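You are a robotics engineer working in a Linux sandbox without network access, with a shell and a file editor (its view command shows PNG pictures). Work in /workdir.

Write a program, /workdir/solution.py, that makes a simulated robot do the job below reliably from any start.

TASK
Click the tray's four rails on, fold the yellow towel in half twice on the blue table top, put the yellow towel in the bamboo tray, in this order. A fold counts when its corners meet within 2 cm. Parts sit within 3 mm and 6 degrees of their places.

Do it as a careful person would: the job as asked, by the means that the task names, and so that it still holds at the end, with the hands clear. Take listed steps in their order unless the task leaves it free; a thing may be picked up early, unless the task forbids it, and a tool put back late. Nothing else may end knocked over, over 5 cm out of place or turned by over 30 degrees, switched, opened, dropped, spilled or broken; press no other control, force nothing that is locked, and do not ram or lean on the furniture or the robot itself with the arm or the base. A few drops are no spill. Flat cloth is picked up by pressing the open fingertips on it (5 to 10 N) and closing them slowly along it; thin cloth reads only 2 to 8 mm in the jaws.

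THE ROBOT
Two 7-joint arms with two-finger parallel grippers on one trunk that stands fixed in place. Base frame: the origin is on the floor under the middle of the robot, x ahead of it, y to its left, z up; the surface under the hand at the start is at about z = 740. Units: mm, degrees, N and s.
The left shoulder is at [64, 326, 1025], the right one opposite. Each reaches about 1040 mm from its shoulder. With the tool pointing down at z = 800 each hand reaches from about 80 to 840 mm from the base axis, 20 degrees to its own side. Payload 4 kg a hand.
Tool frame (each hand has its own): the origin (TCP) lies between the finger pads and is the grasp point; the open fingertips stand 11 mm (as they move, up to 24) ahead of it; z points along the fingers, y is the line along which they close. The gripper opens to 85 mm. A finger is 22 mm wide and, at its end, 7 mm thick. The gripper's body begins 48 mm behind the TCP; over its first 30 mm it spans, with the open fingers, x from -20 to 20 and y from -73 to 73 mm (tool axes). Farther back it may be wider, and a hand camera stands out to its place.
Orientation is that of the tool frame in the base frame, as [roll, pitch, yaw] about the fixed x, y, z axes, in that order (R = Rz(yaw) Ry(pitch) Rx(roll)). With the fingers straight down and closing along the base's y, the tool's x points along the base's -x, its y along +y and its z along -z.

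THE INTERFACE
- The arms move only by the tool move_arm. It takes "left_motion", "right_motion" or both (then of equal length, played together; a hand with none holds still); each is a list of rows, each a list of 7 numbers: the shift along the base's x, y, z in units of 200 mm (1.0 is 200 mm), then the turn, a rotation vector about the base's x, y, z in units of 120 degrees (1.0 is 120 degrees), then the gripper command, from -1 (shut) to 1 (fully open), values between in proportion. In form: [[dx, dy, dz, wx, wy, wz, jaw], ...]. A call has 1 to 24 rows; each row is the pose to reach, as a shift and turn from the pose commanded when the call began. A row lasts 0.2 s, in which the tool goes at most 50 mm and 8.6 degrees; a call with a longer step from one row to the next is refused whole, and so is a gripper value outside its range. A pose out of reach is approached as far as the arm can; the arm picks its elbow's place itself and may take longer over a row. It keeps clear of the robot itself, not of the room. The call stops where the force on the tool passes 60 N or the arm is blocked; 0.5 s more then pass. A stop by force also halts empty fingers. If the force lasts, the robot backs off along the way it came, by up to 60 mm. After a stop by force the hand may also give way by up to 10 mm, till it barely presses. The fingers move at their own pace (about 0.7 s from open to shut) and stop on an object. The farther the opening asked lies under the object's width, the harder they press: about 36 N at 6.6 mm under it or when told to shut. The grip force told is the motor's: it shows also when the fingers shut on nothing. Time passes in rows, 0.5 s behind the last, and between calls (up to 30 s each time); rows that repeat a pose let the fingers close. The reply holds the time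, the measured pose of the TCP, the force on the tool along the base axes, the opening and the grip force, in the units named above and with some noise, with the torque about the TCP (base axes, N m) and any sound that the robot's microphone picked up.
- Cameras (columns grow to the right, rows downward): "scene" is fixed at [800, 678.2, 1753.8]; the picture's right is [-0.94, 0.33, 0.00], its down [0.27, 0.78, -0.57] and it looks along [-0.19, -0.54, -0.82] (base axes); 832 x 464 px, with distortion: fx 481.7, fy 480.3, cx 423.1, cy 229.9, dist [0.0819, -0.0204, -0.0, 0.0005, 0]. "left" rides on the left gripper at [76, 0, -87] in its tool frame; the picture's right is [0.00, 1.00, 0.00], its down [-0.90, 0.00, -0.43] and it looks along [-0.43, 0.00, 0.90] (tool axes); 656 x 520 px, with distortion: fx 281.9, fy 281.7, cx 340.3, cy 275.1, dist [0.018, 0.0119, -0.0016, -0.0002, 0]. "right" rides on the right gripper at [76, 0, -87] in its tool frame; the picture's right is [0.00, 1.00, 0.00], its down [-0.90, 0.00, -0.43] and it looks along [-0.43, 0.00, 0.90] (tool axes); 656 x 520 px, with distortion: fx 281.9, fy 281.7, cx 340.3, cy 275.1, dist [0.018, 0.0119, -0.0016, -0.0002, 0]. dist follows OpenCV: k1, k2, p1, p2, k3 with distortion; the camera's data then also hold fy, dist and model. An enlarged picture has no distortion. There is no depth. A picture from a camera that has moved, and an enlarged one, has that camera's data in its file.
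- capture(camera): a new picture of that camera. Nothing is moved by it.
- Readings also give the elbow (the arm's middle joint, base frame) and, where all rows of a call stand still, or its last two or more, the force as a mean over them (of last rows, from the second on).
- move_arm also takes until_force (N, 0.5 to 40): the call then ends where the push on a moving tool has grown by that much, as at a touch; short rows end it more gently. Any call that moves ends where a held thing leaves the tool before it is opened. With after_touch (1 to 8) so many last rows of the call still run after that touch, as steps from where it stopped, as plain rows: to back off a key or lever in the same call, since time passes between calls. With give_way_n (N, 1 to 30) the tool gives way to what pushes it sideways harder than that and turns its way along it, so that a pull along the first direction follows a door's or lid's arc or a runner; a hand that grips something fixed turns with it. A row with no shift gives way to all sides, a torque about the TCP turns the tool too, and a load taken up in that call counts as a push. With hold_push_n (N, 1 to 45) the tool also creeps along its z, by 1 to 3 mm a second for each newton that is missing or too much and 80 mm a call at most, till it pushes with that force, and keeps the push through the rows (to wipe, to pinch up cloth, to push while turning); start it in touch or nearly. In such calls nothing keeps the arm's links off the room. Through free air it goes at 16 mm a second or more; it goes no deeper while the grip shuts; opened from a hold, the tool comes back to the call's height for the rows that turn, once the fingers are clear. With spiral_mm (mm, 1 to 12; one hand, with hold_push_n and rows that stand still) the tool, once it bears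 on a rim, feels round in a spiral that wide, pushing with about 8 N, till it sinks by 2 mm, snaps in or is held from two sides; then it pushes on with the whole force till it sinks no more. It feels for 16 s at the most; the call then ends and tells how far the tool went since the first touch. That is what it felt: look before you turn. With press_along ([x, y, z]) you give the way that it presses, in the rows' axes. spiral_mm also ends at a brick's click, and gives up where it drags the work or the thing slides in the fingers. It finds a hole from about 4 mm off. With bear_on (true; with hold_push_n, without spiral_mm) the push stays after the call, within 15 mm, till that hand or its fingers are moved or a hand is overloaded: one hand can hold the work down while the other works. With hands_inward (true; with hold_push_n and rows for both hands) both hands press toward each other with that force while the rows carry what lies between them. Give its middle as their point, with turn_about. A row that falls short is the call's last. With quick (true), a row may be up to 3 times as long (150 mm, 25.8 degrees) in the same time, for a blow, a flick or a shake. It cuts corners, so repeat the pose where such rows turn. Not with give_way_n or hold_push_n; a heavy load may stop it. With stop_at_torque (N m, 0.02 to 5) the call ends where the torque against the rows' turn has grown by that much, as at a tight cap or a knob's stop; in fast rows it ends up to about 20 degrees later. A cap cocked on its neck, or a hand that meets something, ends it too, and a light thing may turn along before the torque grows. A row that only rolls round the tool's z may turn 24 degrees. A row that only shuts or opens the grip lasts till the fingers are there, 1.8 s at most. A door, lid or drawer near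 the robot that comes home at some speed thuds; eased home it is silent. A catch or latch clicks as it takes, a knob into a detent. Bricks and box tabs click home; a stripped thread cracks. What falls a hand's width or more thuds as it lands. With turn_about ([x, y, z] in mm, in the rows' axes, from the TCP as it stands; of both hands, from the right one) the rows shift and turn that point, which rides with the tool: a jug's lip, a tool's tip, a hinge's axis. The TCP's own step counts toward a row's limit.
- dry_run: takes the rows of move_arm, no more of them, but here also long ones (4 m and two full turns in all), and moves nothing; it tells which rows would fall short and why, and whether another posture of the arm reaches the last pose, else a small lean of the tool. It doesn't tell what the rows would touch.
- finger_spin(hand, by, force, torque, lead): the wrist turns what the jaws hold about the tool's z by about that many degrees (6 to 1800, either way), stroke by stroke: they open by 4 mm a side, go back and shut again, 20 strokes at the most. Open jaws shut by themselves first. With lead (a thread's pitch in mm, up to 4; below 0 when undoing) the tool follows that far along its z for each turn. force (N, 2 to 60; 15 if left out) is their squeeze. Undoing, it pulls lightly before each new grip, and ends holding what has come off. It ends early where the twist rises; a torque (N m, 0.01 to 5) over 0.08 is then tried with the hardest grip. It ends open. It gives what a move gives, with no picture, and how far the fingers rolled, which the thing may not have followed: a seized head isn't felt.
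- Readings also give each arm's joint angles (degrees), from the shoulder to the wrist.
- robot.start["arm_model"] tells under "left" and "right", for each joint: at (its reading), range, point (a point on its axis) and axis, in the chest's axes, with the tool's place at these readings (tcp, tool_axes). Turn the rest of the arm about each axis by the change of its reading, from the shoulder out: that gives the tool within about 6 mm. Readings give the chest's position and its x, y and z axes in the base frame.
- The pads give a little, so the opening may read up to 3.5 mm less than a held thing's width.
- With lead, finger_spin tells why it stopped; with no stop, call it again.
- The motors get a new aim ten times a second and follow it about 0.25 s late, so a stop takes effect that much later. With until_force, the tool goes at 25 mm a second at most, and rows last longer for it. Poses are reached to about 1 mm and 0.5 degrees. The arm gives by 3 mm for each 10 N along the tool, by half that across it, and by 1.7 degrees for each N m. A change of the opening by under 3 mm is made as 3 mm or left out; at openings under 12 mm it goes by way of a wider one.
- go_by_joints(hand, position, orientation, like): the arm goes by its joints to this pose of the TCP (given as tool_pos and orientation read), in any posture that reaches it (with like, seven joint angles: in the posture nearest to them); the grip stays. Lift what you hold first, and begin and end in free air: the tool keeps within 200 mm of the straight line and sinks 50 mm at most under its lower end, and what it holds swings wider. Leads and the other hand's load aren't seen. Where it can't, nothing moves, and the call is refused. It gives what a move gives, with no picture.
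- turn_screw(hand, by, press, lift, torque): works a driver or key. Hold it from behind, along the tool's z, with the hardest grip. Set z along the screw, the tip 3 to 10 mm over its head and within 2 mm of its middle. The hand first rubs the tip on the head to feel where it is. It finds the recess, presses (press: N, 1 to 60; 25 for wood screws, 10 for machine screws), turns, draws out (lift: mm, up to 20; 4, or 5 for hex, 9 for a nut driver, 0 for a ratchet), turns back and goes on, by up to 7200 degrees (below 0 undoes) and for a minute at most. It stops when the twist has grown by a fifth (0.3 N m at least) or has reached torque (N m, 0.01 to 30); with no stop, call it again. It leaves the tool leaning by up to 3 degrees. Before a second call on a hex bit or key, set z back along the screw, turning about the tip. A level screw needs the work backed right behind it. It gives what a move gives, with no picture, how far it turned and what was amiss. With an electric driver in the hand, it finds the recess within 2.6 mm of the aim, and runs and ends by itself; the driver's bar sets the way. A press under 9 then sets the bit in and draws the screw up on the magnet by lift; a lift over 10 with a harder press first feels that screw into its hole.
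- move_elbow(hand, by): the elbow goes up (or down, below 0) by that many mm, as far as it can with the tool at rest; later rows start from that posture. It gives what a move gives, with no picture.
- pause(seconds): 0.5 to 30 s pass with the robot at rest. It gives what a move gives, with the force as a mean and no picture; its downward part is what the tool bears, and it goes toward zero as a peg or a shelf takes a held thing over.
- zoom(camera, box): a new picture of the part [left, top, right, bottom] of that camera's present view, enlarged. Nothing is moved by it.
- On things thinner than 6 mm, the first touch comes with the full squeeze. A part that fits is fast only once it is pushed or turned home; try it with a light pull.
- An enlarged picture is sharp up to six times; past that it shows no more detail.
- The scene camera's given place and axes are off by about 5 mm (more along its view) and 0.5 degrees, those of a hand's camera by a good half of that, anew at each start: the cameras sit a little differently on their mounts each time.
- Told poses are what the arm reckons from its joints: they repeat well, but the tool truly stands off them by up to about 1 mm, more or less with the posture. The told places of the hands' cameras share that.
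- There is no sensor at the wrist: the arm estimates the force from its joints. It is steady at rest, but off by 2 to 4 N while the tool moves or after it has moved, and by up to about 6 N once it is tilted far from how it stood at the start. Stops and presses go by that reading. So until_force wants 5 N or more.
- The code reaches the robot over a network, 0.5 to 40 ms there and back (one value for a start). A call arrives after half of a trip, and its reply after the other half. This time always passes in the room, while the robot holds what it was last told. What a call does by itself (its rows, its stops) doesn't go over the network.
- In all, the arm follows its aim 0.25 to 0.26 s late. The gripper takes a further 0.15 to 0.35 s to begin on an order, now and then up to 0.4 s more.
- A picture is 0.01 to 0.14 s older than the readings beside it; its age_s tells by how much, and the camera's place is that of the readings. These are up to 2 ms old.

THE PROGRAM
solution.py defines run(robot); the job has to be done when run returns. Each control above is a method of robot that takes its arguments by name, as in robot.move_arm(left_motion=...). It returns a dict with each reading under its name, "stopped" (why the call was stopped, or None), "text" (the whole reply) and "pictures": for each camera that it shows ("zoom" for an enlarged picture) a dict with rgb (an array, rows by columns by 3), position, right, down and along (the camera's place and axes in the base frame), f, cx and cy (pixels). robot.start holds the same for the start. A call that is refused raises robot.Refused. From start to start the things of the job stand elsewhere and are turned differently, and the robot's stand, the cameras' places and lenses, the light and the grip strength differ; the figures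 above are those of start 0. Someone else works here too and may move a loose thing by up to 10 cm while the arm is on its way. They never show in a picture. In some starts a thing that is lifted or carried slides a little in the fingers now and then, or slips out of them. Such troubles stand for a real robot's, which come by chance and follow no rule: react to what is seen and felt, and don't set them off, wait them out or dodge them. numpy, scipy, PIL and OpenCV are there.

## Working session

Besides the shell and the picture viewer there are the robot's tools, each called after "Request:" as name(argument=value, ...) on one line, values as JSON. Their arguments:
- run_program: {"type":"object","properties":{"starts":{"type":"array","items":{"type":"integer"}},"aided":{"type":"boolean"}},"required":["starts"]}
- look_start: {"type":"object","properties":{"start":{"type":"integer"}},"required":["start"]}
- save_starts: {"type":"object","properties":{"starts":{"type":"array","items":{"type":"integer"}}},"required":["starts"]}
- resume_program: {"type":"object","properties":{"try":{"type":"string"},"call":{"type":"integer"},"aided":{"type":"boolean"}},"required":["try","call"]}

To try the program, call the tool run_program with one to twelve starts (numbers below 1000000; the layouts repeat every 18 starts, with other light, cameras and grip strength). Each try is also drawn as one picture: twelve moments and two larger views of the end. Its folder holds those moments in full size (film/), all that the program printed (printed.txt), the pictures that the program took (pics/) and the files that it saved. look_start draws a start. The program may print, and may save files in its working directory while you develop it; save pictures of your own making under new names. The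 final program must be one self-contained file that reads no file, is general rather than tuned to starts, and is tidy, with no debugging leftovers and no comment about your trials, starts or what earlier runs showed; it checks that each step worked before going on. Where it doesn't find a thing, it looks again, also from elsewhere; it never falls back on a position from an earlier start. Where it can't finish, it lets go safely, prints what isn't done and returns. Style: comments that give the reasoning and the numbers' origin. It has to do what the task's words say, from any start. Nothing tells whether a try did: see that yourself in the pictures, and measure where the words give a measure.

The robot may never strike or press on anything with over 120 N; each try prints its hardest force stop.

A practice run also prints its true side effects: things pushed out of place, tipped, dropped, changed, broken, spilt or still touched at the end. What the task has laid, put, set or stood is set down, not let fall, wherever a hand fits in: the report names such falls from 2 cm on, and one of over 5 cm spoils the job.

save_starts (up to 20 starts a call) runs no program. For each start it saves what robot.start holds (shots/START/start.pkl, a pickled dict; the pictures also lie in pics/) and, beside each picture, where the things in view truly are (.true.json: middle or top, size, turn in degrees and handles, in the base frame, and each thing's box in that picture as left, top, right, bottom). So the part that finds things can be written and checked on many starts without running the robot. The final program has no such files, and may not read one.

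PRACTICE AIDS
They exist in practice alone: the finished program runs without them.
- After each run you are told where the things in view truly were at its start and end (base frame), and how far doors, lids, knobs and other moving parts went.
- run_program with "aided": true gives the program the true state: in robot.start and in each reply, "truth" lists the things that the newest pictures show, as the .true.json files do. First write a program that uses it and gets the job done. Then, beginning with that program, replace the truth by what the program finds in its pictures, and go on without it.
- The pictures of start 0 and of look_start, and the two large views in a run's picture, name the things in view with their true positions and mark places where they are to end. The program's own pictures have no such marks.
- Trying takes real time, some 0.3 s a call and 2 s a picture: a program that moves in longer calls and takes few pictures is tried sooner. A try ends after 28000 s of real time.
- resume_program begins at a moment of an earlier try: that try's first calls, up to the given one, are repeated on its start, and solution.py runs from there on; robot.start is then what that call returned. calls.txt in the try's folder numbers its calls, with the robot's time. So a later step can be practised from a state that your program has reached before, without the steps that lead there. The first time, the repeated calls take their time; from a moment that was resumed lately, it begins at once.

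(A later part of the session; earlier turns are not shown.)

```bash
cd /workdir && cat dev/tray.py dev/rails.py
```

```text
# ---------------------------------------------------------------- seeing the tray

TRAY_HALF = np.array([150.0, 113.0])     # outer half length and half width
RIM = 14.0                               # width of the rim; the pins stand on its middle line
RIM_Z, PIN_Z, FLOOR_Z = 766.0, 776.0, 748.0
LONG, SHORT = 210.0, 140.0               # the rails' lengths


def slot(tray, k):
    """Middle, outward direction and rail length of side k of the tray (x, y, heading of its length)."""
    out = way(tray[2] + 90.0 * k)
    return tray[:2] + out * (TRAY_HALF[k % 2] - RIM / 2), out, (SHORT, LONG)[k % 2]


def search_tray(view, middle, reach):
    """The rectangle within reach of middle that has bamboo inside and, on most sides, none outside."""
    cell, best = 3.0, (0.0, None)
    level = grid(middle, 0, (reach + 200, reach + 200), RIM_Z - 8, cell)
    # The towel counts half: it may lie in the tray, but folded once it is also just the tray's size.
    wood = view.sample(level, ramp(view.red, 0.15, 0.3) * (1 - ramp(view.yellow - view.red, 0.3, 0.45) / 2) * view.seen)
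    blue = view.sample(level, view.blue)
    n = len(level)
    length, width = np.round(2 * TRAY_HALF / cell).astype(int)
    for heading in np.arange(0.0, 180.0, 2.0):
        turn = cv2.getRotationMatrix2D(((n - 1) / 2, (n - 1) / 2), -heading, 1.0)
        w, b = cv2.warpAffine(wood, turn, (n, n)), cv2.warpAffine(blue, turn, (n, n))
        # The neighbouring table is wood too: only blue all round tells the tray from it.
        blue_within = cv2.blur(b, (width, length))
        ring = (cv2.blur(b, (width + 10, length + 10)) * (width + 10) * (length + 10)
                - blue_within * width * length) / (10 * (width + length + 10))
        score = (cv2.blur(w, (width, length)) - 4 * blue_within).clip(0) ** 2 * ring
        i, j = np.unravel_index(score.argmax(), score.shape)
        if score[i, j] > best[0]:
            u, v = (np.array([i, j]) - (n - 1) / 2) * cell
            best = (score[i, j], np.array([*(middle + u * way(heading) + v * across(way(heading))), heading]))
    return best[1] if best[0] > 0.2 else None


def tray_outline(view, tray, filled, span):
    """Pixels on the tray's outline against the blue top, each with its side and height."""
    found = []
    for k in range(4):
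        _, out, length = slot(tray, k)
        base = tray[:2] + out * TRAY_HALF[k % 2]
        outside = (view.place[:2] - base) @ out
        if abs(outside) < 6:
            continue
        z = TABLE_Z if outside > 0 else RIM_Z       # from outside, the wall's foot is the outline
        t = np.arange(-TRAY_HALF[1 - k % 2] + 6, TRAY_HALF[1 - k % 2] - 5, 3.0)
        if k in filled:
            t = t[np.abs(t) > length / 2 + 4]
        points = at(base, z) + t[:, None] * at(across(out), 0)
        normals = np.tile(at(out, 0), (len(t), 1))
        points = points + view.edges(points, normals, span)[:, None] * normals
        sides = points[:, None] + np.array([-2.5, 2.5])[None, :, None] * normals[:, None]
        red, yellow = view.sample(sides, view.red), view.sample(sides, view.yellow)
        bamboo = (yellow[:, 0] - red[:, 0] > -0.03) & (yellow[:, 0] - red[:, 0] < 0.35)
        good = view.shows(sides).all(1) & (red[:, 0] - red[:, 1] > 0.17) & bamboo
        found += [(*uv, k, z) for uv in view.pixels(points[good])]
    return np.array(found).reshape(-1, 4)


def fit_tray(views, tray, filled, mount=None):
    """Refine the tray's pose on its outline. Given a mount and views from several headings, the
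    camera's mounting error is solved with it. The pose is None if too little of the outline fits."""
    x = np.concatenate([tray, [0.0], [] if mount is None else mount])
    for span in (12.0, 5.0, 2.5):
        outlines = [tray_outline(v, x[:3], filled, span) for v in views]
        if sum(map(len, outlines)) < 20:
            return None, mount

        def misses(x):
            parts = []
            for view, o in zip(views, outlines):
                if mount is not None:
                    view.correct(x[4:])
                side = o[:, 2].astype(int)
                p = view.on_level(o[:, :2], o[:, 3])[:, :2] - x[:2]
                parts.append((p * way(x[2] + 90.0 * side).T).sum(1) - TRAY_HALF[side % 2] - x[3])
            # x[3] takes up the blur of the edge; the mount is told to about 3 mm and 0.3 degrees.
            parts.append(x[3:] / np.array([0.3, 3, 3, 3, 0.3, 0.3, 0.3])[:len(x) - 3])
            return np.concatenate(parts)

        x = least_squares(misses, x, loss="soft_l1", f_scale=0.3).x
    side = np.concatenate([o[:, 2] for o in outlines]) % 2
    close = np.abs(misses(x)[:len(side)]) < 0.8
    if close.mean() < 0.7 or min((close & (side == a)).sum() for a in (0, 1)) < 10:
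        return None, mount
    return x[:3], (None if mount is None else x[4:])


# ---------------------------------------------------------------- seeing the rails

BAR_WIDE, BAR_THICK, POST = 15.0, 12.0, 14.0    # a bar, with a hollow round post under each end
POST_IN = 10.0                                  # a post's axis lies this far from the rail's end
UPRIGHT, LYING, OVERTURNED = 0.0, 90.0, 180.0   # a lying rail has its posts to the left of its heading
BAR_HEIGHT = {UPRIGHT: POST + BAR_THICK / 2, LYING: BAR_WIDE / 2, OVERTURNED: BAR_THICK / 2}

Rail = namedtuple("Rail", "middle heading length roll")     # middle: the bar's, in space


def seated_rail(tray, k):
    middle, out, length = slot(tray, k)
    return Rail(at(middle, RIM_Z + BAR_HEIGHT[UPRIGHT]), angle(across(out)), length, UPRIGHT)


def rail_mask(view, rail):
    """The picture's window round the rail, and the share of each of its pixels that the rail covers."""
    along = at(way(rail.heading), 0)
    posts = np.sin(np.radians(rail.roll)) * np.cross(UP, along) - np.cos(np.radians(rail.roll)) * UP
    frame = np.array([along, posts, np.cross(along, posts)])
    bar = np.array([[i, j, k] for i in (-1, 1) for j in (-1, 1) for k in (-1, 1)]) * 0.5
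    ring = BAR_WIDE / 2 * way(np.arange(0, 360, 30))
    post = np.array([[u, n, w] for n in (BAR_THICK / 2, BAR_THICK / 2 + POST) for u, w in ring.T])
    end = np.array([rail.length / 2 - POST_IN, 0, 0])
    parts = [view.pixels(rail.middle + p @ frame)
             for p in (bar * [rail.length, BAR_THICK, BAR_WIDE], post + end, post - end)]
    size = np.array(view.seen.shape[::-1])
    low = np.clip(np.vstack(parts).min(0) - 1, 0, size - 2).astype(int)
    high = np.clip(np.vstack(parts).max(0) + 2, low + 1, size).astype(int)
    fine = np.zeros(3 * (high - low)[::-1], np.uint8)       # drawn three times as fine as the picture
    for p in parts:
        cv2.fillConvexPoly(fine, cv2.convexHull(np.round((p - low) * 3 + 1).astype(np.int32)), 255)
    cover = cv2.resize(fine, None, fx=1 / 3, fy=1 / 3, interpolation=cv2.INTER_AREA) / np.float32(255)
    return np.s_[low[1]:high[1], low[0]:high[0]], cover


def rail_coloured(view):
    return ramp(view.red, 0.1, 0.3) * ramp(view.red - view.yellow, -0.04, 0.04) * view.seen


def blank(evidence, view, rail):
    window, cover = rail_mask(view, rail)
    spot = np.zeros(evidence.shape, np.uint8)
    spot[window] = cover > 0
    evidence[cv2.dilate(spot, disc(3)) > 0] = -0.2


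def rail_evidence(view, bench):
    """+1 where a pixel speaks for a loose rail, -1 against. Beyond the top's edge the furniture is as
    brown as a rail, so that colour counts for nothing there."""
    # The side edges are taken from this very picture: they must be right to a pixel or two.
    rough = view.region(grid(bench.table, 0, TABLE_HALF + [-10, 10], TABLE_Z, 4.0).reshape(-1, 3))
    top = np.zeros(view.seen.shape, np.uint8)
    blue = cv2.findNonZero(cv2.morphologyEx((view.blue & rough).astype(np.uint8), cv2.MORPH_OPEN, disc(2)))
    if blue is not None:
        cv2.fillConvexPoly(top, cv2.convexHull(blue), 1)
    colour = rail_coloured(view)
    # Stripes in the shade of the towel's folds can look brown, but they are thinner than a rail.
    stripe = 5.0 * view.K[0, 0] / (view.place[2] - TABLE_Z)
    colour[cv2.morphologyEx((view.yellow - view.red > 0.25).astype(np.uint8), cv2.MORPH_CLOSE, disc(stripe)) > 0] = 0
    evidence = (colour * cv2.erode(top, disc(1)) - (1 - colour) * view.seen).astype(np.float32)
    for k in bench.filled:
        blank(evidence, view, seated_rail(bench.tray, k))
    return evidence


def rail_score(view, evidence, rail):
    """The evidence under the rail's outline, in square mm of the table, and as a share of the outline."""
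    window, cover = rail_mask(view, rail)
    total = float((evidence[window] * cover).sum())
    ray = rail.middle - view.place
    pixel = (ray @ view.R[2]) ** 3 / abs(ray[2]) / view.K[0, 0] ** 2
    return total * pixel, total / max(cover.sum(), 1.0)


def fit_rail(view, evidence, guess):
    """The rail near guess, in whichever way it lies, that explains the picture best."""
    def merit(rail):
        window, cover = rail_mask(view, rail)
        return (evidence[window] * cover).sum()

    fits = []
    for roll, turn in ((UPRIGHT, 0), (LYING, 0), (LYING, 180), (OVERTURNED, 0)):
        foot = guess.middle[2] - BAR_HEIGHT[guess.roll]
        rail = Rail(at(guess.middle, foot + BAR_HEIGHT[roll]), guess.heading + turn, guess.length, roll)
        best = merit(rail)
        for step in (6.0, 3.0, 1.5, 0.7):
            for _ in range(8):
                along = at(way(rail.heading), 0)
                tries = [rail._replace(middle=rail.middle + s * step * d)
                         for s in (1, -1) for d in (along, np.cross(UP, along))]
                tries += [rail._replace(heading=rail.heading + s * step * 0.6) for s in (1, -1)]
                merits = [merit(t) for t in tries]
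                if max(merits) <= best:
                    break
                best, rail = max(merits), tries[int(np.argmax(merits))]
        fits.append((best, rail))
    return max(fits, key=lambda fit: fit[0])[1]


def search_rail(view, evidence, middle, reach):
    """The rough place of the best rail within reach of middle: a bar, with or without posts at its side."""
    cell, best = 2.5, (-np.inf, None)
    flat = view.sample(grid(middle, 0, (reach + LONG / 2,) * 2, TABLE_Z + 12, cell), evidence)
    n = len(flat)
    too_far = np.hypot(*(np.indices((n, n)) - (n - 1) / 2)) * cell > reach
    for heading in np.arange(0.0, 180.0, 3.0):
        turned = cv2.warpAffine(flat, cv2.getRotationMatrix2D(((n - 1) / 2, (n - 1) / 2), -heading, 1.0), (n, n))
        post = cv2.boxFilter(turned, -1, (5, 5), normalize=False)
        for length in (SHORT, LONG):
            end = int((length / 2 - POST_IN) / cell)
            pair = np.roll(post, end, 0) + np.roll(post, -end, 0)
            score = (cv2.boxFilter(turned, -1, (5, int(length / cell) - 1), normalize=False)
                     + np.maximum(np.roll(pair, 5, 1), np.roll(pair, -5, 1)).clip(0))
            score[too_far] = -np.inf
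            i, j = np.unravel_index(score.argmax(), score.shape)
            if score[i, j] > best[0]:
                u, v = (np.array([i, j]) - (n - 1) / 2) * cell
                xy = middle + u * way(heading) + v * across(way(heading))
                best = (score[i, j], Rail(at(xy, TABLE_Z + BAR_HEIGHT[LYING]), heading, length, LYING))
    return best[1]


def find_rails(view, bench, middle, reach, most):
    """Loose rails, each with the share of it that shows plainly against the top or the tray."""
    evidence, found = rail_evidence(view, bench), []
    while len(found) < most:
        rail = fit_rail(view, evidence, search_rail(view, evidence, middle, reach))
        area, share = rail_score(view, evidence, rail)
        if area < 150:      # two posts alone show 400 square mm
            break
        found.append((rail, share))
        blank(evidence, view, rail)
    return found
```

```bash
cd /workdir && cat dev/railwork.py dev/dbg.py dev/m1.py dev/b.sh
```

```text
# ---------------------------------------------------------------- handling the tray

BAR_AHEAD = 12.0        # an upright rail's bar is held this far ahead of the TCP: the pads cover it
SEATED_Z = RIM_Z + BAR_HEIGHT[UPRIGHT] + BAR_AHEAD      # the TCP's height on a rail that is home
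CARRY_Z = 865.0         # clear of the crumpled towel, which stands 70 high


def update_tray(bench, view):
    """Find the tray afresh in this picture, in case someone has moved it. Its sides keep their numbers."""
    rough = search_tray(view, bench.tray[:2], 160)
    if rough is not None:
        rough[2] = bench.tray[2] + wrap(rough[2] - bench.tray[2], 180)
    for guess in (bench.tray, rough):
        if guess is not None and (rough is None or dist(guess[:2], rough[:2]) < 20):
            tray, _ = fit_tray([view], guess, bench.filled)
            if tray is not None:
                bench.tray = tray
                return True
    return False


def locate_tray(bench):
    """Look for the tray where it was, then over the whole top. Returns the picture that showed it."""
    if bench.tray is not None:
        view = bench.look_at("right", bench.tray[:2], 430)
        if update_tray(bench, view):
            return view
    for shift in ((-50, -280), (60, -330), (-60, -60), (-120, -400)):
        rough = search_tray(bench.look_at("right", bench.table + shift, 540), bench.table + shift, 330)
        if rough is not None:
            if bench.tray is not None:
                rough[2] = bench.tray[2] + wrap(rough[2] - bench.tray[2], 180)
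            bench.tray = rough
            view = bench.look_at("right", rough[:2], 430)
            if update_tray(bench, view):
                return view
    raise Stuck("the tray was not found")


def calibrate_on_tray(bench):
    """The pins take a rail only within 1.5 mm, and the camera's told place is off by 3. Seen from
    three headings the tray must stay put, which gives the camera's true place."""
    for _ in range(3):
        locate_tray(bench)
        bearing = outward("right", bench.tray)
        views = [bench.look_at("right", bench.tray[:2], 300, bearing + turn) for turn in (120, 0, -120)]
        tray, mount = fit_tray(views, bench.tray, bench.filled, np.zeros(6))
        if tray is not None:
            bench.tray, bench.mount["right"] = tray, mount
            return
    raise Stuck("the tray could not be measured")


def drag_tray(bench, goal):
    """Slide the tray to that pose by the middle of one side, and see where it came to stand."""
    for _ in range(3):
        start = bench.tray.copy()
        if dist(start[:2], goal[:2]) < 12 and abs(goal[2] - start[2]) < 5:
            return
        stages = [start + (goal - start) * t for t in np.linspace(0, 1, 7)]
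        # The side that stays nearest the shoulder is the surest to be in reach all the way.
        k = min(range(4), key=lambda k: max(dist(slot(t, k)[0], (420, -326)) for t in stages))
        z = SEATED_Z - 2 if k in bench.filled else FLOOR_Z + TIP + 4
        middle, out, _ = slot(stages[3], k)
        heading = heading_near("right", middle, angle(across(out)), 180) - stages[3][2]
        path = [pose(at(slot(t, k)[0], z), heading + t[2], opening=0) for t in stages]
        bench.move(right=changed(path[0], at(path[0], CARRY_Z), opening=40))
        if not take_hold(bench, "right", changed(path[0], opening=40), RIM):
            locate_tray(bench)
            continue
        try:
            bench.move(right=path[1:], step=12, turn=4)
        finally:
            bench.grip("right", 40)
            bench.lift("right", CARRY_Z)
        locate_tray(bench)
    if dist(bench.tray[:2], goal[:2]) > 25 or abs(goal[2] - bench.tray[2]) > 12:
        raise Mishap("the tray did not follow the hand")


def take_hold(bench, hand, q, width):
    """Come down on something that wide, feeling for the last stretch, and shut the jaws on it."""
    bench.move(**{hand: changed(q, shift=-30 * axes(q)[:, 2])})
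    # The fingertips may meet the tray's floor or the table a little early, but nothing higher.
    if not bench.move(**{hand: q}, step=5, until_force=12) or bench.q[hand][2] < q[2] + 11:
        bench.grip(hand, 0)
        if abs(bench.width(hand) - width) < 2.5:
            return True
        bench.grip(hand, q[6])
    bench.lift(hand, CARRY_Z)
    return False


# ---------------------------------------------------------------- clicking the rails on

def can_reach(hand, xy):
    return in_reach(hand, pose(at(xy, CARRY_Z), 0))


def next_step(rail, share):
    """Which hand takes this rail, and whether it can go straight on to the tray from there.

    Only the right hand reaches the tray, and it needs the rail upright. The left hand can pass it
    one that lies any other way; all others are first moved to a better place."""
    hand = "right" if rail.roll == UPRIGHT else "left"
    if can_reach(hand, rail.middle):
        return hand, share > 0.7
    return OTHER[hand], False


def spot_rail(bench):
    """A loose rail, measured from close by with the hand that is to take it."""
    for hand, shift in (("left", (-70, 250)), ("right", (-70, -130)), ("left", (90, 200)),
                        ("right", (-70, -380)), ("left", (-170, 120)), ("right", (90, -200))):
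        view = bench.look_at(hand, bench.table + shift, 520)
        found = find_rails(view, bench, bench.table + shift, 450, 4 - len(bench.filled))
        # Lying rails on the open top go first: they leave room for moving the others.
        for rail, _ in sorted(found, key=lambda f: (f[1] < 0.45, f[0].roll != LYING, f[0].middle[1])):
            hand = "left" if can_reach("left", rail.middle) else "right"
            for _ in range(2):
                # From 20 degrees to the side, the posts stick out differently in each way it can lie.
                heading = heading_near(hand, rail.middle, rail.heading, 180)
                side = across(way(heading))
                side *= np.sign(side @ (SHOULDER[hand] + [350, 0, 0] - rail.middle)[:2])
                view = bench.look_at(hand, rail.middle[:2] + 110 * side, 320, heading)
                close = find_rails(view, bench, rail.middle[:2], 50, 1)
                if not close:
                    break
                rail, share = close[0]
                if bench.inside(rail_ends(rail)).min() < 12:
                    share = 0.0
                if next_step(rail, share)[0] == hand:
                    return rail, share
                hand = OTHER[hand]
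    raise Stuck("a rail was not found")


def rail_ends(rail):
    return rail.middle[:2] + np.outer([1, -1], way(rail.heading)) * rail.length / 2


def pick_rail(bench, hand, rail, along, lean=(0.0, 0.0)):
    """Take the rail that far from its middle along its heading and lift it. Returns the grasp."""
    point = rail.middle + along * at(way(rail.heading), 0)
    q = pose(point, heading_near(hand, point, rail.heading, 180), lean, 32)
    # A rail that lies flat is taken with the fingertips 2 mm over the table.
    q[:3] -= axes(q)[:, 2] * (BAR_AHEAD if rail.roll == UPRIGHT else TIP + 2 - BAR_HEIGHT[rail.roll])
    q[2] += 16 * np.sin(np.radians(np.linalg.norm(lean)))
    bench.move(**{hand: changed(q, shift=-90 * axes(q)[:, 2])})
    if not take_hold(bench, hand, q, BAR_THICK + 0.5 if rail.roll == LYING else BAR_WIDE):
        raise Mishap("the jaws missed the rail")
    q = bench.q[hand].copy()
    bench.lift(hand, CARRY_Z)
    return q


def free_place(bench, length):
    """Middle and heading for a rail on the open top, where both hands reach it."""
    cell, middle = 5.0, np.array([max(bench.table[0] - 130, 420.0), 60.0])
    level = grid(middle, 0, (300, 450), TABLE_Z, cell)
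    view = bench.look_at("left", middle, 520)
    free = (view.sample(level, view.blue) > 0.5) & (bench.inside(level) > 0)
    room = ndimage.distance_transform_edt(free) * cell
    spots = [p for p in level[::3, ::3, :2].reshape(-1, 2)
             if p[0] > 300 and all(dist(p, SHOULDER[h][:2]) < 660 for h in HANDS)]
    best = (0.0, None, None)
    for heading in range(0, 180, 15):
        line = np.array(spots)[:, None] + np.linspace(-length / 2, length / 2, 15)[:, None] * way(heading)
        clear = ndimage.map_coordinates(room, np.moveaxis(line - level[0, 0, :2], 2, 0) / cell, order=1).min(1)
        if clear.max() > best[0]:
            best = (clear.max(), spots[clear.argmax()], heading)
    if best[0] < 22:
        raise Mishap("there is no room to put a rail down")
    return best[1:]


def set_down(bench, hand, xy, heading, z):
    """Put what the hand holds on the table, which it meets with the TCP at about z."""
    bench.move(**{hand: pose(at(xy, CARRY_Z), heading, opening=0)})
    bench.move(**{hand: pose(at(xy, z + 18), heading, opening=0)})
    bench.move(**{hand: pose(at(xy, z - 10), heading, opening=0)}, step=4, until_force=6)
    bench.grip(hand, 34)
    bench.lift(hand, CARRY_Z)


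def move_rail(bench, hand, rail):
    """Move a rail from the top's edge, or from where only the wrong hand reaches it, into the open."""
    middle, heading = free_place(bench, LONG)
    ends = rail_ends(rail)
    inner = 1.0 if bench.inside(ends[0]) > bench.inside(ends[1]) else -1.0
    along = inner * (rail.length / 2 - 60) if bench.inside(ends).min() < 12 else 0.0
    point, side = rail.middle[:2] + along * way(rail.heading), across(way(rail.heading))
    # Things stand 6 cm beyond the edge, and the knuckles are as wide: the hand leans away from them.
    side *= np.sign(bench.inside(point - side) - bench.inside(point + side))
    q = pick_rail(bench, hand, rail, along, 15 * side * (bench.inside(point) < 30))
    heading = heading_near(hand, middle, heading, 180)
    set_down(bench, hand, middle + along * way(rail.heading + heading - q[3]), heading, q[2])


def hand_over(bench, rail):
    """The left hand takes the rail and turns its posts away from the right hand, which takes it upright."""
    grasp = pick_rail(bench, "left", rail, -30.0)      # between the middle and a short rail's post
    tilt = rail.roll / 2
    place = np.array([max(bench.table[0] - 120, 480.0), bench.table[1] + 30, CARRY_Z + 1.5 * (tilt - 45)])
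    turned = abs(wrap(grasp[3] - rail.heading)) > 90
    giver = pose(place, -180.0 * turned, (0, -tilt), 0)
    giver[:3] += [-30, 0, 0] - axes(giver)[:, 2] * (grasp[2] - rail.middle[2])
    taker = pose(place, 0, (0, tilt), 40)
    taker[:3] += [12, 0, 0] - axes(taker)[:, 2] * BAR_AHEAD
    bench.move(left=giver, right=changed(taker, shift=-90 * axes(taker)[:, 2]))
    bench.move(right=taker, step=25)
    bench.grip("right", 0)
    if abs(bench.width("right") - BAR_WIDE) > 2.5:
        bench.grip("right", 40)
        bench.move(right=changed(taker, shift=-90 * axes(taker)[:, 2]))
        raise Mishap("the right hand missed the rail")
    bench.grip("left", 40)
    bench.move(left=changed(bench.q["left"], shift=-90 * axes(giver)[:, 2]))


def rail_in_hand(view, q, length):
    """How far toward the camera the held rail's middle lies from the TCP, from where its end shows."""
    evidence = (2 * rail_coloured(view) - 1) * view.seen
    shifts = np.arange(-40.0, 25.0, 0.25)
    rails = [Rail(q[:3] + at(s * way(q[3]), -BAR_AHEAD), q[3], length, UPRIGHT) for s in shifts]
    merits = [(evidence[window] * cover).sum() for window, cover in (rail_mask(view, r) for r in rails)]
    k = int(np.argmax(ndimage.gaussian_filter1d(merits, 2.0)))
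    if not 4 < k < len(shifts) - 4 or rail_score(view, evidence, rails[k])[1] < 0.3:
        raise Mishap("the rail does not sit right in the hand")
    return shifts[k]


def seat_rail(bench, length):
    """Press the rail that the right hand holds onto the pins of a free side, until it clicks."""
    sides = [k for k in range(4) if k not in bench.filled and slot(bench.tray, k)[2] == length]
    if not sides:
        raise Mishap("the rail's length was misjudged")
    k = max(sides, key=lambda k: dist(slot(bench.tray, k)[0], SHOULDER["right"][:2]))
    for attempt in range(4):
        # From here the rail's end shows against the tray's light floor, and the tray's outline round it.
        middle, out, _ = slot(bench.tray, k)
        heading = heading_near("right", middle, angle(across(out)), 180)
        over = pose(at(bench.tray[:2] - (30 if length == SHORT else 90) * way(heading), 970), heading, opening=0)
        bench.move(right=reaching("right", tip_of(over), heading, opening=0), left=aside("left"))
        view, before = bench.look("right"), bench.tray
        if not update_tray(bench, view):
            raise Mishap("the tray is not where it was")
        if dist(before[:2], bench.tray[:2]) > 25:
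            continue
        shift = rail_in_hand(view, bench.q["right"], length)
        middle, out, _ = slot(bench.tray, k)
        heading += wrap(angle(across(out)) - heading, 180)
        # The posts meet the pins' tips 10 mm above home.
        above = pose(at(middle - shift * way(heading), SEATED_Z + 14), heading, opening=0)
        bench.move(right=changed(above, shift=(0, 0, 25)))
        bench.move(right=above)
        clicks = bench.clicks
        if bench.move(right=changed(above, shift=(0, 0, -18)), step=2, until_force=8):
            feel = {"spiral_mm": 3} if attempt else {}
            bench.move(right=bench.q["right"], rest=8, hold_push_n=30 + 3 * attempt, **feel)
        if bench.clicks > clicks:
            bench.filled.add(k)
            bench.grip("right", 40)
            bench.lift("right", CARRY_Z)
            return
        bench.lift("right", CARRY_Z)
    raise Mishap("the rail did not click home")


def put_back(bench):
    """After a mishap: whatever rail a hand still holds goes back on the table."""
    for hand in ("right", "left"):
        if bench.q[hand][6] < 5 and bench.width(hand) > 8:
            bench.lift(hand, CARRY_Z)
            spot = np.array([bench.table[0] - 230, bench.table[1] + (170 if hand == "left" else 60)])
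            set_down(bench, hand, spot, heading_near(hand, spot, 90, 180), TABLE_Z + TIP + 5)
        bench.move(**{hand: changed(bench.q[hand], opening=40)})
        bench.lift(hand, CARRY_Z + 40)


def check_rails(bench):
    """Strike off each side whose rail does not show in its place."""
    view = locate_tray(bench)
    evidence = (2 * rail_coloured(view) - 1) * view.seen
    bench.filled = {k for k in bench.filled if rail_score(view, evidence, seated_rail(bench.tray, k))[1] > 0.45}


def bring_tray_in_reach(bench):
    sides = [slot(bench.tray, k)[0] for k in range(4) if k not in bench.filled]
    beyond = max(dist(m, SHOULDER["right"][:2]) for m in sides) - 690
    if beyond > 0:
        if bench.tray_home is None:
            bench.tray_home = bench.tray.copy()
        drag_tray(bench, bench.tray - [*(beyond + 25) * way(outward("right", bench.tray)), 0])


def click_rails_on(bench):
    calibrate_on_tray(bench)
    for _ in range(18):
        try:
            bring_tray_in_reach(bench)
            rail, share = spot_rail(bench)
            hand, direct = next_step(rail, share)
            if not direct:
                move_rail(bench, hand, rail)
                continue
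            if hand == "left":
                hand_over(bench, rail)
            else:
                pick_rail(bench, hand, rail, 0.0)
            seat_rail(bench, rail.length)
            if len(bench.filled) < 4:
                continue
        except Mishap as mishap:
            print("Trying again, because", mishap)
            put_back(bench)
        check_rails(bench)
        if len(bench.filled) == 4:
            return
    raise Stuck("not all rails went on")


def survey(bench):
    for hand in HANDS:
        bench.reset_posture(hand, viewing(hand, (560.0, 280.0 * SIDE[hand], TABLE_Z), 0, 560))
    bench.move(**{h: changed(bench.q[h], opening=85) for h in HANDS})
    bench.table = find_table([bench.look(hand) for hand in HANDS])


# ---- development only
import time as _time, pickle as _pickle, json as _json, functools as _ft, traceback as _tb
_LOG = open('log.txt', 'w'); _B=[None]; _N=[0]; _TRUTH=[[]]
def log(*a):
    with np.printoptions(precision=1, suppress=True, linewidth=250, floatmode='maxprec'):
        t=_B[0].reply['time_s'] if _B[0] is not None and hasattr(_B[0],'reply') else 0
        print(f'[{_N[0]} {t:.0f}s]',*[_fmt(x) for x in a], file=_LOG, flush=True)
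def _fmt(x):
    if isinstance(x,(float,np.floating)): return f'{x:.2f}' if abs(x)<10 else f'{x:.1f}'
    if isinstance(x,(tuple,list)): return '('+' '.join(str(_fmt(y)) for y in x)+')'
    if isinstance(x,np.ndarray) and x.size>24: return f'<{x.shape}>'
    if isinstance(x,(View,Bench)): return ''
    return x
print_=print
def print(*a,**k):
    if 'file' not in k: log('PRINT',*a)
    print_(*a,**k)
def truth(name,r=None):
    return [t for t in (_TRUTH[0] if r is None else r.get('truth', [])) if name in t['name'] and 'centre' in t]
class _Robot:
    def __init__(s,r): s.r=r; s.start=r.start; s.Refused=r.Refused
    def __getattr__(s,n):
        f=getattr(s.r,n)
        def g(**k):
            _N[0]+=1; r=f(**k)
            if n in('capture','zoom'): _TRUTH[0]=r.get('truth',[])
            elif n!='dry_run':
                st=r.get('stopped')
                if (st and 'as much as was asked' not in st) or r.get('heard'): log('  STOP' if st else '  heard',(st or '')[:200],r.get('heard'))
                if 'out of reach' in r['text']: log('  REACH',[l for l in r['text'].split('\n') if 'out of reach' in l or 'joint angles' in l],_B[0].q)
            return r
        return g
_init=Bench.__init__
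def _i(self,robot): _B[0]=self; _init(self,_Robot(robot))
Bench.__init__=_i
def trace(*names,after=None):
    for n in names:
        def mk(n,f):
            def g(*a,**k):
                if after is None: log('>',n,*a[1:])
                r=f(*a,**k)
                if after is not None: log('<',n,r,*after(r,*a))
                return r
            return g
        globals()[n]=mk(n,globals()[n])
def brief(A,h,tag=''):
    log('  ',tag,h,A.q[h],'w',A.width(h),'F',np.array(A.reply[h+'_ft_force']))
def joints(A): log('    joints',np.round(A.reply['left_joint angles']),np.round(A.reply['right_joint angles']))
def _near(name,p):
    T=truth(name)
    if not T: return None
    t=min(T,key=lambda t:dist(t['centre'][:2],p[:2])); return (np.array(t['centre']),t['yaw'],t['tilt'])
trace('move_rail','hand_over','seat_rail','drag_tray','put_back','pick_rail')
trace('spot_rail',after=lambda r,b:['true',_near('rail',r[0].middle)])
trace('update_tray',after=lambda r,b,v:[b.tray,'true',_near('bamboo',b.tray)])
trace('calibrate_on_tray',after=lambda r,b:[b.tray,b.mount['right'],'table',b.table])
trace('rail_in_hand',after=lambda r,v,q,l:['true',(lambda t:t and ((t[0][:2]-q[:2])@way(q[3]),(t[0][:2]-q[:2])@across(way(q[3])),q[2]-t[0][2],t[2]))(_near('rail',q))])
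trace('take_hold',after=lambda r,b,h,q,w:[h,b.q[h],b.width(h)])
trace('free_place',after=lambda r,*a:[])
trace('check_rails',after=lambda r,b:[b.filled])
def run(robot):
    bench = Bench(robot)
    try:
        survey(bench)
        click_rails_on(bench)
        log('RAILS DONE', [(t['centre'],t['tilt']) for t in truth('rail')])
        _pickle.dump({k:v for k,v in vars(bench).items() if k not in('robot','reply')},open('state.pkl','wb'))
        bench.look_at('left',bench.table+[-40,40],450)
    except Exception as e:
        log('FAILED',_tb.format_exc())
#!/bin/sh
cd /workdir/dev; F=""; for f in lib tray rails railwork towel towelwork; do [ -f $f.py ] && F="$F $f.py"; done
cat $F dbg.py "$@" > ../solution.py; python3 -m py_compile ../solution.py && rm -rf ../__pycache__; date
```

```bash
cd /workdir/runs && for s in 18 20 24; do echo "=== $s"; cut -c1-210 025_start$s/log.txt | head -70; done
```

```text
=== 18
[9 22s] < update_tray True [ 608.8 -245.8   43. ] true ([ 610. -247.  758.] 133.0 0)
[15 34s] < calibrate_on_tray None [ 610.1 -246.2   43.2] [-2.6 -0.8 -0.7 -0.1 -0.5 -0. ] table [668.  36.]
[19 42s] < spot_rail (([451.3 182.  747.5] 260.1 210.0 90.0) 0.71) true ([460. 184. 747.] -9.00 90)
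[19 42s] > hand_over ([451.3 182.  747.5] 260.1 210.0 90.0)
[19 42s] > pick_rail left ([451.3 182.  747.5] 260.1 210.0 90.0) -30.0
[23 48s] < take_hold True left [457.1 210.7 766.5 -99.8  -0.    0.4   0. ] 13.2
[29 58s] > seat_rail 210.0
[31 61s] < update_tray True [ 610.4 -246.3   43.2] true ([ 610. -247.  758.] 133.0 0)
[31 61s] < rail_in_hand -13.5 true (-13.6 -0.03 20.0 0)
[35 66s]   heard  snap
[41 77s] < spot_rail (([579.5 239.7 747.5] 310.7 140.0 90.0) 0.75) true ([584. 247. 747.] -49.0 90)
[41 77s] > hand_over ([579.5 239.7 747.5] 310.7 140.0 90.0)
[41 77s] > pick_rail left ([579.5 239.7 747.5] 310.7 140.0 90.0) -30.0
[45 84s] < take_hold True left [559.6 262.3 765.7 -49.   -0.   -0.    0. ] 13.2
[51 94s] PRINT Trying again, because the right hand missed the rail
[51 94s] > put_back
[61 108s] < update_tray True [ 611.3 -246.5   43.3] true ([ 611. -247.  758.] 133.0 0)
[61 108s] < check_rails None {3}
[65 113s] < spot_rail (([437.8 171.  747.5] 269.5 140.0 90.0) 0.65) true ([445. 173. 747.] -90.0 90)
[65 113s] > move_rail left ([437.8 171.  747.5] 269.5 140.0 90.0)
[67 117s] < free_place ([418. -90.] 90)
[67 117s] > pick_rail left ([437.8 171.  747.5] 269.5 140.0 90.0) 0.00 [-0.  0.]
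[71 124s] < take_hold True left [438.2 170.4 765.8 -90.5   0.2  -0.    0. ] 12.7
[81 140s] < spot_rail (([417.3 -89.7 747.5] 269.1 140.0 90.0) 0.66) true ([425. -87. 747.] -90.0 90)
[81 140s] > move_rail left ([417.3 -89.7 747.5] 269.1 140.0 90.0)
[83 144s] < free_place ([463. 195.] 75)
[83 144s] > pick_rail left ([417.3 -89.7 747.5] 269.1 140.0 90.0) 0.00 [-0.  0.]
[87 153s] < take_hold True left [416.6 -90.  765.9 -91.1   0.3  -0.    0. ] 13.2
[97 170s] < spot_rail (([462.7 196.5 747.5] 254.1 140.0 90.0) 0.69) true ([471. 197. 747.] -105.0 90)
[97 170s] > move_rail left ([462.7 196.5 747.5] 254.1 140.0 90.0)
[99 174s] < free_place ([418. -75.] 90)
[99 174s] > pick_rail left ([462.7 196.5 747.5] 254.1 140.0 90.0) 0.00 [-0.  0.]
[103 182s] < take_hold True left [ 462.4  197.2  765.3 -105.5   -0.     0.2    0. ] 12.7
[113 199s] < spot_rail (([418.  -74.8 747.5] 269.6 140.0 90.0) 0.67) true ([426. -72. 747.] -90.0 90)
[113 199s] > move_rail left ([418.  -74.8 747.5] 269.6 140.0 90.0)
[115 203s] < free_place ([463. 195.] 75)
[115 203s] > pick_rail left ([418.  -74.8 747.5] 269.6 140.0 90.0) 0.00 [-0.  0.]
[119 211s] < take_hold True left [417.7 -74.9 766.1 -90.2  -0.1   0.    0. ] 12.7
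[129 228s] < spot_rail (([463.1 195.4 747.5] 254.5 140.0 90.0) 0.69) true ([471. 197. 747.] -105.0 90)
[129 228s] > move_rail left ([463.1 195.4 747.5] 254.5 140.0 90.0)
[131 232s] < free_place ([418. -75.] 90)
[131 232s] > pick_rail left ([463.1 195.4 747.5] 254.5 140.0 90.0) 0.00 [-0.  0.]
[135 240s] < take_hold True left [ 462.8  195.5  767.2 -105.3    0.3    0.1    0. ] 13.2
[145 256s] < spot_rail (([418.2 -75.3 747.5] 269.1 140.0 90.0) 0.67) true ([425. -73. 747.] -90.0 90)
[145 256s] > move_rail left ([418.2 -75.3 747.5] 269.1 140.0 90.0)
[147 260s] < free_place ([463. 195.] 75)
[147 260s] > pick_rail left ([418.2 -75.3 747.5] 269.1 140.0 90.0) 0.00 [-0.  0.]
[151 268s] < take_hold True left [417.7 -75.1 766.  -90.7   0.   -0.    0. ] 13.2
[161 283s] < spot_rail (([462.3 194.8 747.5] 254.1 140.0 90.0) 0.67) true ([471. 196. 747.] -105.0 90)
[161 283s] > move_rail left ([462.3 194.8 747.5] 254.1 140.0 90.0)
[163 287s] < free_place ([418. -75.] 90)
[163 287s] > pick_rail left ([462.3 194.8 747.5] 254.1 140.0 90.0) 0.00 [-0.  0.]
[167 295s] < take_hold True left [ 462.5  195.2  765.8 -105.7   -0.     0.3    0. ] 13.2
[177 311s] < spot_rail (([418.  -77.  747.5] 269.1 140.0 90.0) 0.67) true ([425. -73. 747.] -89.0 90)
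[177 311s] > move_rail left ([418.  -77.  747.5] 269.1 140.0 90.0)
[179 314s] < free_place ([463. 195.] 75)
[179 314s] > pick_rail left ([418.  -77.  747.5] 269.1 140.0 90.0) 0.00 [-0.  0.]
[183 321s] < take_hold True left [418.  -76.9 765.2 -91.2   0.1  -0.    0. ] 13.2
[193 339s] < spot_rail (([462.5 195.5 747.5] 254.1 140.0 90.0) 0.68) true ([471. 197. 747.] -105.0 90)
[193 339s] > move_rail left ([462.5 195.5 747.5] 254.1 140.0 90.0)
[195 342s] < free_place ([418. -75.] 90)
[195 342s] > pick_rail left ([462.5 195.5 747.5] 254.1 140.0 90.0) 0.00 [-0.  0.]
[199 350s] < take_hold True left [ 462.3  196.   765.7 -106.1    0.     0.1    0. ] 13.2
[209 366s] < spot_rail (([418.3 -75.7 747.5] 269.1 140.0 90.0) 0.68) true ([425. -73. 747.] -90.0 90)
[209 366s] > move_rail left ([418.3 -75.7 747.5] 269.1 140.0 90.0)
[211 369s] < free_place ([463. 195.] 75)
[211 369s] > pick_rail left ([418.3 -75.7 747.5] 269.1 140.0 90.0) 0.00 [-0.  0.]
[215 378s] < take_hold True left [418.7 -75.9 765.8 -91.   -0.   -0.2   0. ] 12.7
[225 393s] < spot_rail (([462.9 194.6 747.5] 254.6 140.0 90.0) 0.68) true ([471. 196. 747.] -105.0 90)
[225 393s] > move_rail left ([462.9 194.6 747.5] 254.6 140.0 90.0)
=== 20
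[9 20s] < update_tray True [ 658.5 -402.8   59. ] true ([ 658. -403.  758.] -31.0 0)
[15 32s] < calibrate_on_tray None [ 657.5 -403.7   59. ] [ 0.1  0.5  1.9 -0.  -0.1 -0. ] table [ 672. -116.]
[15 32s] > drag_tray [ 625.7 -399.5   59. ]
[20 43s] < take_hold True right [ 566.4 -349.1  775.9   59.1    0.2   -0.3    0. ] 14.0
[25 49s] < update_tray True [ 627.5 -399.5   59.2] true ([ 627. -399.  758.] -30.0 0)
[29 57s] < spot_rail (([443.8 -65.4 747.5] 263.1 140.0 90.0) 0.71) true ([451. -65. 747.] -96.0 90)
[29 57s] > hand_over ([443.8 -65.4 747.5] 263.1 140.0 90.0)
[29 57s] > pick_rail left ([443.8 -65.4 747.5] 263.1 140.0 90.0) -30.0
[33 64s] < take_hold True left [447.7 -35.1 766.6 -96.7   0.2  -0.    0. ] 12.7
[39 73s] > seat_rail 140.0
[41 76s] < update_tray True [ 626.8 -399.4   59.2] true ([ 627. -399.  758.] -30.0 0)
[41 76s] < rail_in_hand -15.0 true (-13.2 0.84 20.2 2)
[48 86s] < update_tray True [ 627.5 -399.7   59.2] true ([ 627. -399.  758.] -30.0 0)
[48 86s] < rail_in_hand -15.2 true (-13.7 -0.25 17.8 1)
[52 90s]   STOP stopped in row 9 (right hand): it sank and bears again, or is held from two sides; the commanded pose is now the measured one snap
[58 104s] < spot_rail (([717.4 102.1 747.5] 208.3 140.0 90.0) 0.80) true ([720.  97. 747.] -152.0 90)
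[58 104s] > hand_over ([717.4 102.1 747.5] 208.3 140.0 90.0)
[58 104s] > pick_rail left ([717.4 102.1 747.5] 208.3 140.0 90.0) -30.0
[62 111s] < take_hold True left [744.  116.1 765.6  28.8  -0.    0.1   0. ] 13.2
[69 124s] > seat_rail 140.0
[72 130s] < update_tray True [ 627.1 -399.4   59.2] true ([ 627. -399.  758.] -30.0 0)
[72 130s] < rail_in_hand -12.8 true (-11.3 0.36 17.8 0)
[76 135s]   heard  snap
[82 146s] < spot_rail (([519.  310.7 747.5] 0.90 210.0 90.0) 0.82) true ([519. 318. 747.] 91.0 90)
[82 146s] > hand_over ([519.  310.7 747.5] 0.90 210.0 90.0)
[82 146s] > pick_rail left ([519.  310.7 747.5] 0.90 210.0 90.0) -30.0
[86 152s] < take_hold True left [489.  310.4 766.5   1.    0.1   0.1   0. ] 12.7
[92 162s] > seat_rail 210.0
[94 165s] < update_tray False [ 627.1 -399.4   59.2] true ([ 627. -399.  758.] -30.0 0)
[94 165s] PRINT Trying again, because the tray is not where it was
[94 165s] > put_back
[104 179s] < update_tray True [ 627.7 -399.3   59.3] true ([ 627. -399.  758.] -30.0 0)
[104 179s] < check_rails None {0, 2}
[108 187s] < spot_rail (([446.  -69.4 746. ] 90.0 210.0 180.0) 0.82) true ([442. -66. 753.] 180.0 0)
[108 187s] > hand_over ([446.  -69.4 746. ] 90.0 210.0 180.0)
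[108 187s] > pick_rail left ([446.  -69.4 746. ] 90.0 210.0 180.0) -30.0
[112 194s] < take_hold True left [446.2 -99.4 765.7 -89.8   0.1   0.2   0. ] 14.8
[114 195s]   STOP stopped in row 18 (left hand): the arm was blocked (upper arm on something outside); the commanded pose is now the measured one None
[114 200s] PRINT Trying again, because stopped in row 18 (left hand): the arm was blocked (upper arm on something outside); the commanded pose is now the measured one
[114 200s] > put_back
[124 215s] < update_tray True [ 627.6 -399.5   59.3] true ([ 627. -399.  758.] -30.0 0)
[124 215s] < check_rails None {0, 2}
[128 222s] < spot_rail (([445.8  86.5 746. ] 90.0 210.0 180.0) 0.80) true ([442.  89. 753.] -180.0 0)
[128 222s] > hand_over ([445.8  86.5 746. ] 90.0 210.0 180.0)
[128 222s] > pick_rail left ([445.8  86.5 746. ] 90.0 210.0 180.0) -30.0
[134 231s] < take_hold False left [446.5  56.9 865.8 -90.1   0.3  -0.1  32. ] 32.1
[134 231s] PRINT Trying again, because the jaws missed the rail
[134 231s] > put_back
[139 238s] < update_tray True [ 627.7 -399.2   59.3] true ([ 627. -399.  758.] -30.0 0)
[139 238s] < check_rails None {0, 2}
[143 242s] < spot_rail (([631.4 227.1 747.5] 153.9 210.0 90.0) 0.76) true ([629. 225. 753.] -116.0 0)
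[143 242s] > hand_over ([631.4 227.1 747.5] 153.9 210.0 90.0)
[143 242s] > pick_rail left ([631.4 227.1 747.5] 153.9 210.0 90.0) -30.0
[147 247s] < take_hold True left [658.8 213.9 766.1 -26.4  -0.3   0.    0. ] 14.8
[154 262s] > seat_rail 210.0
[157 268s] < update_tray True [ 627.3 -399.9   59.3] true ([ 627. -399.  758.] -30.0 0)
[157 268s] < rail_in_hand -14.8 true (-13.0 -6.75 13.0 90)
[163 277s] < update_tray True [ 627.6 -399.6   59.3] true ([ 627. -399.  758.] -30.0 0)
[163 277s] < rail_in_hand -14.8 true (-13.5 -6.99 13.1 90)
[169 285s] < update_tray True [ 627.7 -399.6   59.3] true ([ 627. -399.  758.] -30.0 0)
[169 285s] < rail_in_hand -14.8 true (-13.4 -7.13 13.2 90)
[175 294s] < update_tray True [ 627.  -400.    59.3] true ([ 627. -399.  758.] -30.0 0)
[175 294s] < rail_in_hand -15.8 true (-14.8 -6.45 13.4 90)
[179 301s] PRINT Trying again, because the rail did not click home
[179 301s] > put_back
[190 317s] < update_tray True [ 627.7 -400.3   59.2] true ([ 627. -399.  758.] -30.0 0)
[190 317s] < check_rails None {0, 2}
[194 324s] < spot_rail (([441.3 -72.1 747.5] 270.0 210.0 90.0) 0.80) true ([449. -71. 747.] -180.0 90)
[194 324s] > hand_over ([441.3 -72.1 747.5] 270.0 210.0 90.0)
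[194 324s] > pick_rail left ([441.3 -72.1 747.5] 270.0 210.0 90.0) -30.0
=== 24
[9 22s] < update_tray True [ 626.6 -290.2   62.1] true ([ 626. -293.  758.] -28.0 0)
[15 35s] < calibrate_on_tray None [ 624.8 -293.5   62.2] [ 1.9  0.4 -0.5  0.2 -0.2  0. ] table [620. -12.]
[19 43s] < spot_rail (([429.9  29.5 747.5] 261.9 140.0 90.0) 0.69) true ([437.  31. 747.] -98.0 90)
[19 43s] > move_rail left ([429.9  29.5 747.5] 261.9 140.0 90.0)
[21 46s] < free_place ([ 385. -225.] 90)
[21 46s] > pick_rail left ([429.9  29.5 747.5] 261.9 140.0 90.0) 0.00 [-0.  0.]
[25 54s] < take_hold True left [429.8  29.8 766.1 -98.   -0.1  -0.1   0. ] 13.2
[35 70s] < spot_rail (([ 383.4 -224.9  747.5] 270.0 140.0 90.0) 0.75) true ([ 391. -223.  747.] -90.0 90)
[35 70s] > hand_over ([ 383.4 -224.9  747.5] 270.0 140.0 90.0)
[35 70s] > pick_rail left ([ 383.4 -224.9  747.5] 270.0 140.0 90.0) -30.0
[39 76s] < take_hold True left [ 383.8 -194.3  766.5  -90.3    0.1    0.3    0. ] 13.2
[45 85s] > seat_rail 140.0
[47 87s] < update_tray True [ 624.7 -294.    62.2] true ([ 626. -293.  758.] -28.0 0)
[47 87s] < rail_in_hand -14.0 true (-12.6 0.11 19.8 1)
[51 91s]   heard  snap
[57 103s] < spot_rail (([526.6 207.1 747.5] 7.38 140.0 90.0) 0.79) true ([525. 214. 747.] 7.00 90)
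[57 103s] > hand_over ([526.6 207.1 747.5] 7.38 140.0 90.0)
[57 103s] > pick_rail left ([526.6 207.1 747.5] 7.38 140.0 90.0) -30.0
[61 110s] < take_hold True left [496.4 203.2 766.4   7.3  -0.1  -0.    0. ] 12.7
[67 119s] > seat_rail 140.0
[69 121s] < update_tray True [ 625.7 -294.    61.8] true ([ 626. -293.  758.] -28.0 0)
[69 121s] < rail_in_hand -13.0 true (-12.1 0.28 17.9 0)
[73 127s]   heard  snap
[79 139s] < spot_rail (([520.4 296.8 760. ] 169.3 210.0 0.00) 0.79) true ([520. 298. 753.] -101.0 0)
[79 139s] > move_rail left ([520.4 296.8 760. ] 169.3 210.0 0.00)
[81 143s] < free_place ([ 400. -165.] 90)
[81 143s] > pick_rail left ([520.4 296.8 760. ] 169.3 210.0 0.00) 0.00 [0. 0.]
[85 150s] < take_hold True left [519.8 297.1 772.  -10.3   0.2   0.2   0. ] 14.8
[95 168s] < spot_rail (([ 393.7 -168.5  746. ] 90.4 210.0 180.0) 0.80) true ([ 401. -165.  753.] -180.0 0)
[95 168s] > hand_over ([ 393.7 -168.5  746. ] 90.4 210.0 180.0)
[95 168s] > pick_rail left ([ 393.7 -168.5  746. ] 90.4 210.0 180.0) -30.0
[99 174s] < take_hold True left [ 393.7 -198.2  766.4  -89.5   -0.     0.1    0. ] 14.8
[101 175s]   STOP stopped in row 18 (left hand): the arm was blocked (upper arm on something outside); the commanded pose is now the measured one None
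[101 179s] PRINT Trying again, because stopped in row 18 (left hand): the arm was blocked (upper arm on something outside); the commanded pose is now the measured one
[101 179s] > put_back
[111 194s] < update_tray True [ 625.5 -293.8   61.8] true ([ 626. -293.  758.] -28.0 0)
[111 194s] < check_rails None {0, 2}
[117 206s] < spot_rail (([389.8 190.7 760. ] 90.0 210.0 0.00) 0.79) true ([390. 192. 753.] -180.0 0)
[117 206s] > pick_rail right ([389.8 190.7 760. ] 90.0 210.0 0.00) 0.00
[121 212s] < take_hold True right [389.7 190.9 771.7  89.7   0.    0.1   0. ] 14.8
[122 213s] > seat_rail 210.0
[124 216s] < update_tray False [ 625.5 -293.8   61.8] true ([ 626. -293.  758.] -28.0 0)
[124 216s] PRINT Trying again, because the tray is not where it was
[124 216s] > put_back
[134 231s] < update_tray True [ 625.5 -294.3   61.9] true ([ 626. -293.  758.] -28.0 0)
[134 231s] < check_rails None {0, 2}
[138 238s] < spot_rail (([382.7  45.5 746. ] 90.4 210.0 180.0) 0.82) true ([389.  48. 753.] -180.0 0)
[138 238s] > hand_over ([382.7  45.5 746. ] 90.4 210.0 180.0)
[138 238s] > pick_rail left ([382.7  45.5 746. ] 90.4 210.0 180.0) -30.0
[142 244s] < take_hold True left [383.5  16.  766.5 -89.5   0.3  -0.2   0. ] 14.8
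[144 245s]   STOP stopped in row 4 (left hand): the held thing left the tool; the commanded pose is now the measured one None
[144 246s] PRINT Trying again, because stopped in row 4 (left hand): the held thing left the tool; the commanded pose is now the measured one
[144 246s] > put_back
[149 254s] < update_tray True [ 625.5 -293.9   61.8] true ([ 626. -293.  758.] -28.0 0)
[149 254s] < check_rails None {0, 2}
[157 268s] < spot_rail (([455.2 413.2 746. ] 177.9 210.0 180.0) 0.72) true ([453. 408. 753.] -92.0 0)
[157 268s] > hand_over ([455.2 413.2 746. ] 177.9 210.0 180.0)
[157 268s] > pick_rail left ([455.2 413.2 746. ] 177.9 210.0 180.0) -30.0
[161 274s] < take_hold True left [485.4 412.  766.   -2.    0.2   0.1   0. ] 14.8
[163 276s]   STOP stopped in row 11 (left hand): the held thing left the tool; the commanded pose is now the measured one thud
[163 278s] PRINT Trying again, because stopped in row 11 (left hand): the held thing left the tool; the commanded pose is now the measured one
[163 278s] > put_back
[168 285s] < update_tray True [ 625.8 -293.7   61.8] true ([ 626. -293.  758.] -28.0 0)
[168 285s] < check_rails None {0, 2}
[172 291s] < spot_rail (([446.1 222.  747.5] 110.1 210.0 90.0) 0.79) true ([442. 222. 747.] -161.0 90)
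[172 291s] > hand_over ([446.1 222.  747.5] 110.1 210.0 90.0)
[172 291s] > pick_rail left ([446.1 222.  747.5] 110.1 210.0 90.0) -30.0
[176 298s] < take_hold True left [456.  193.9 765.7 -69.8  -0.2  -0.2   0. ] 13.2
[182 309s] > seat_rail 210.0
[185 315s] < update_tray False [ 625.8 -293.7   61.8] true ([ 626. -293.  758.] -28.0 0)
```

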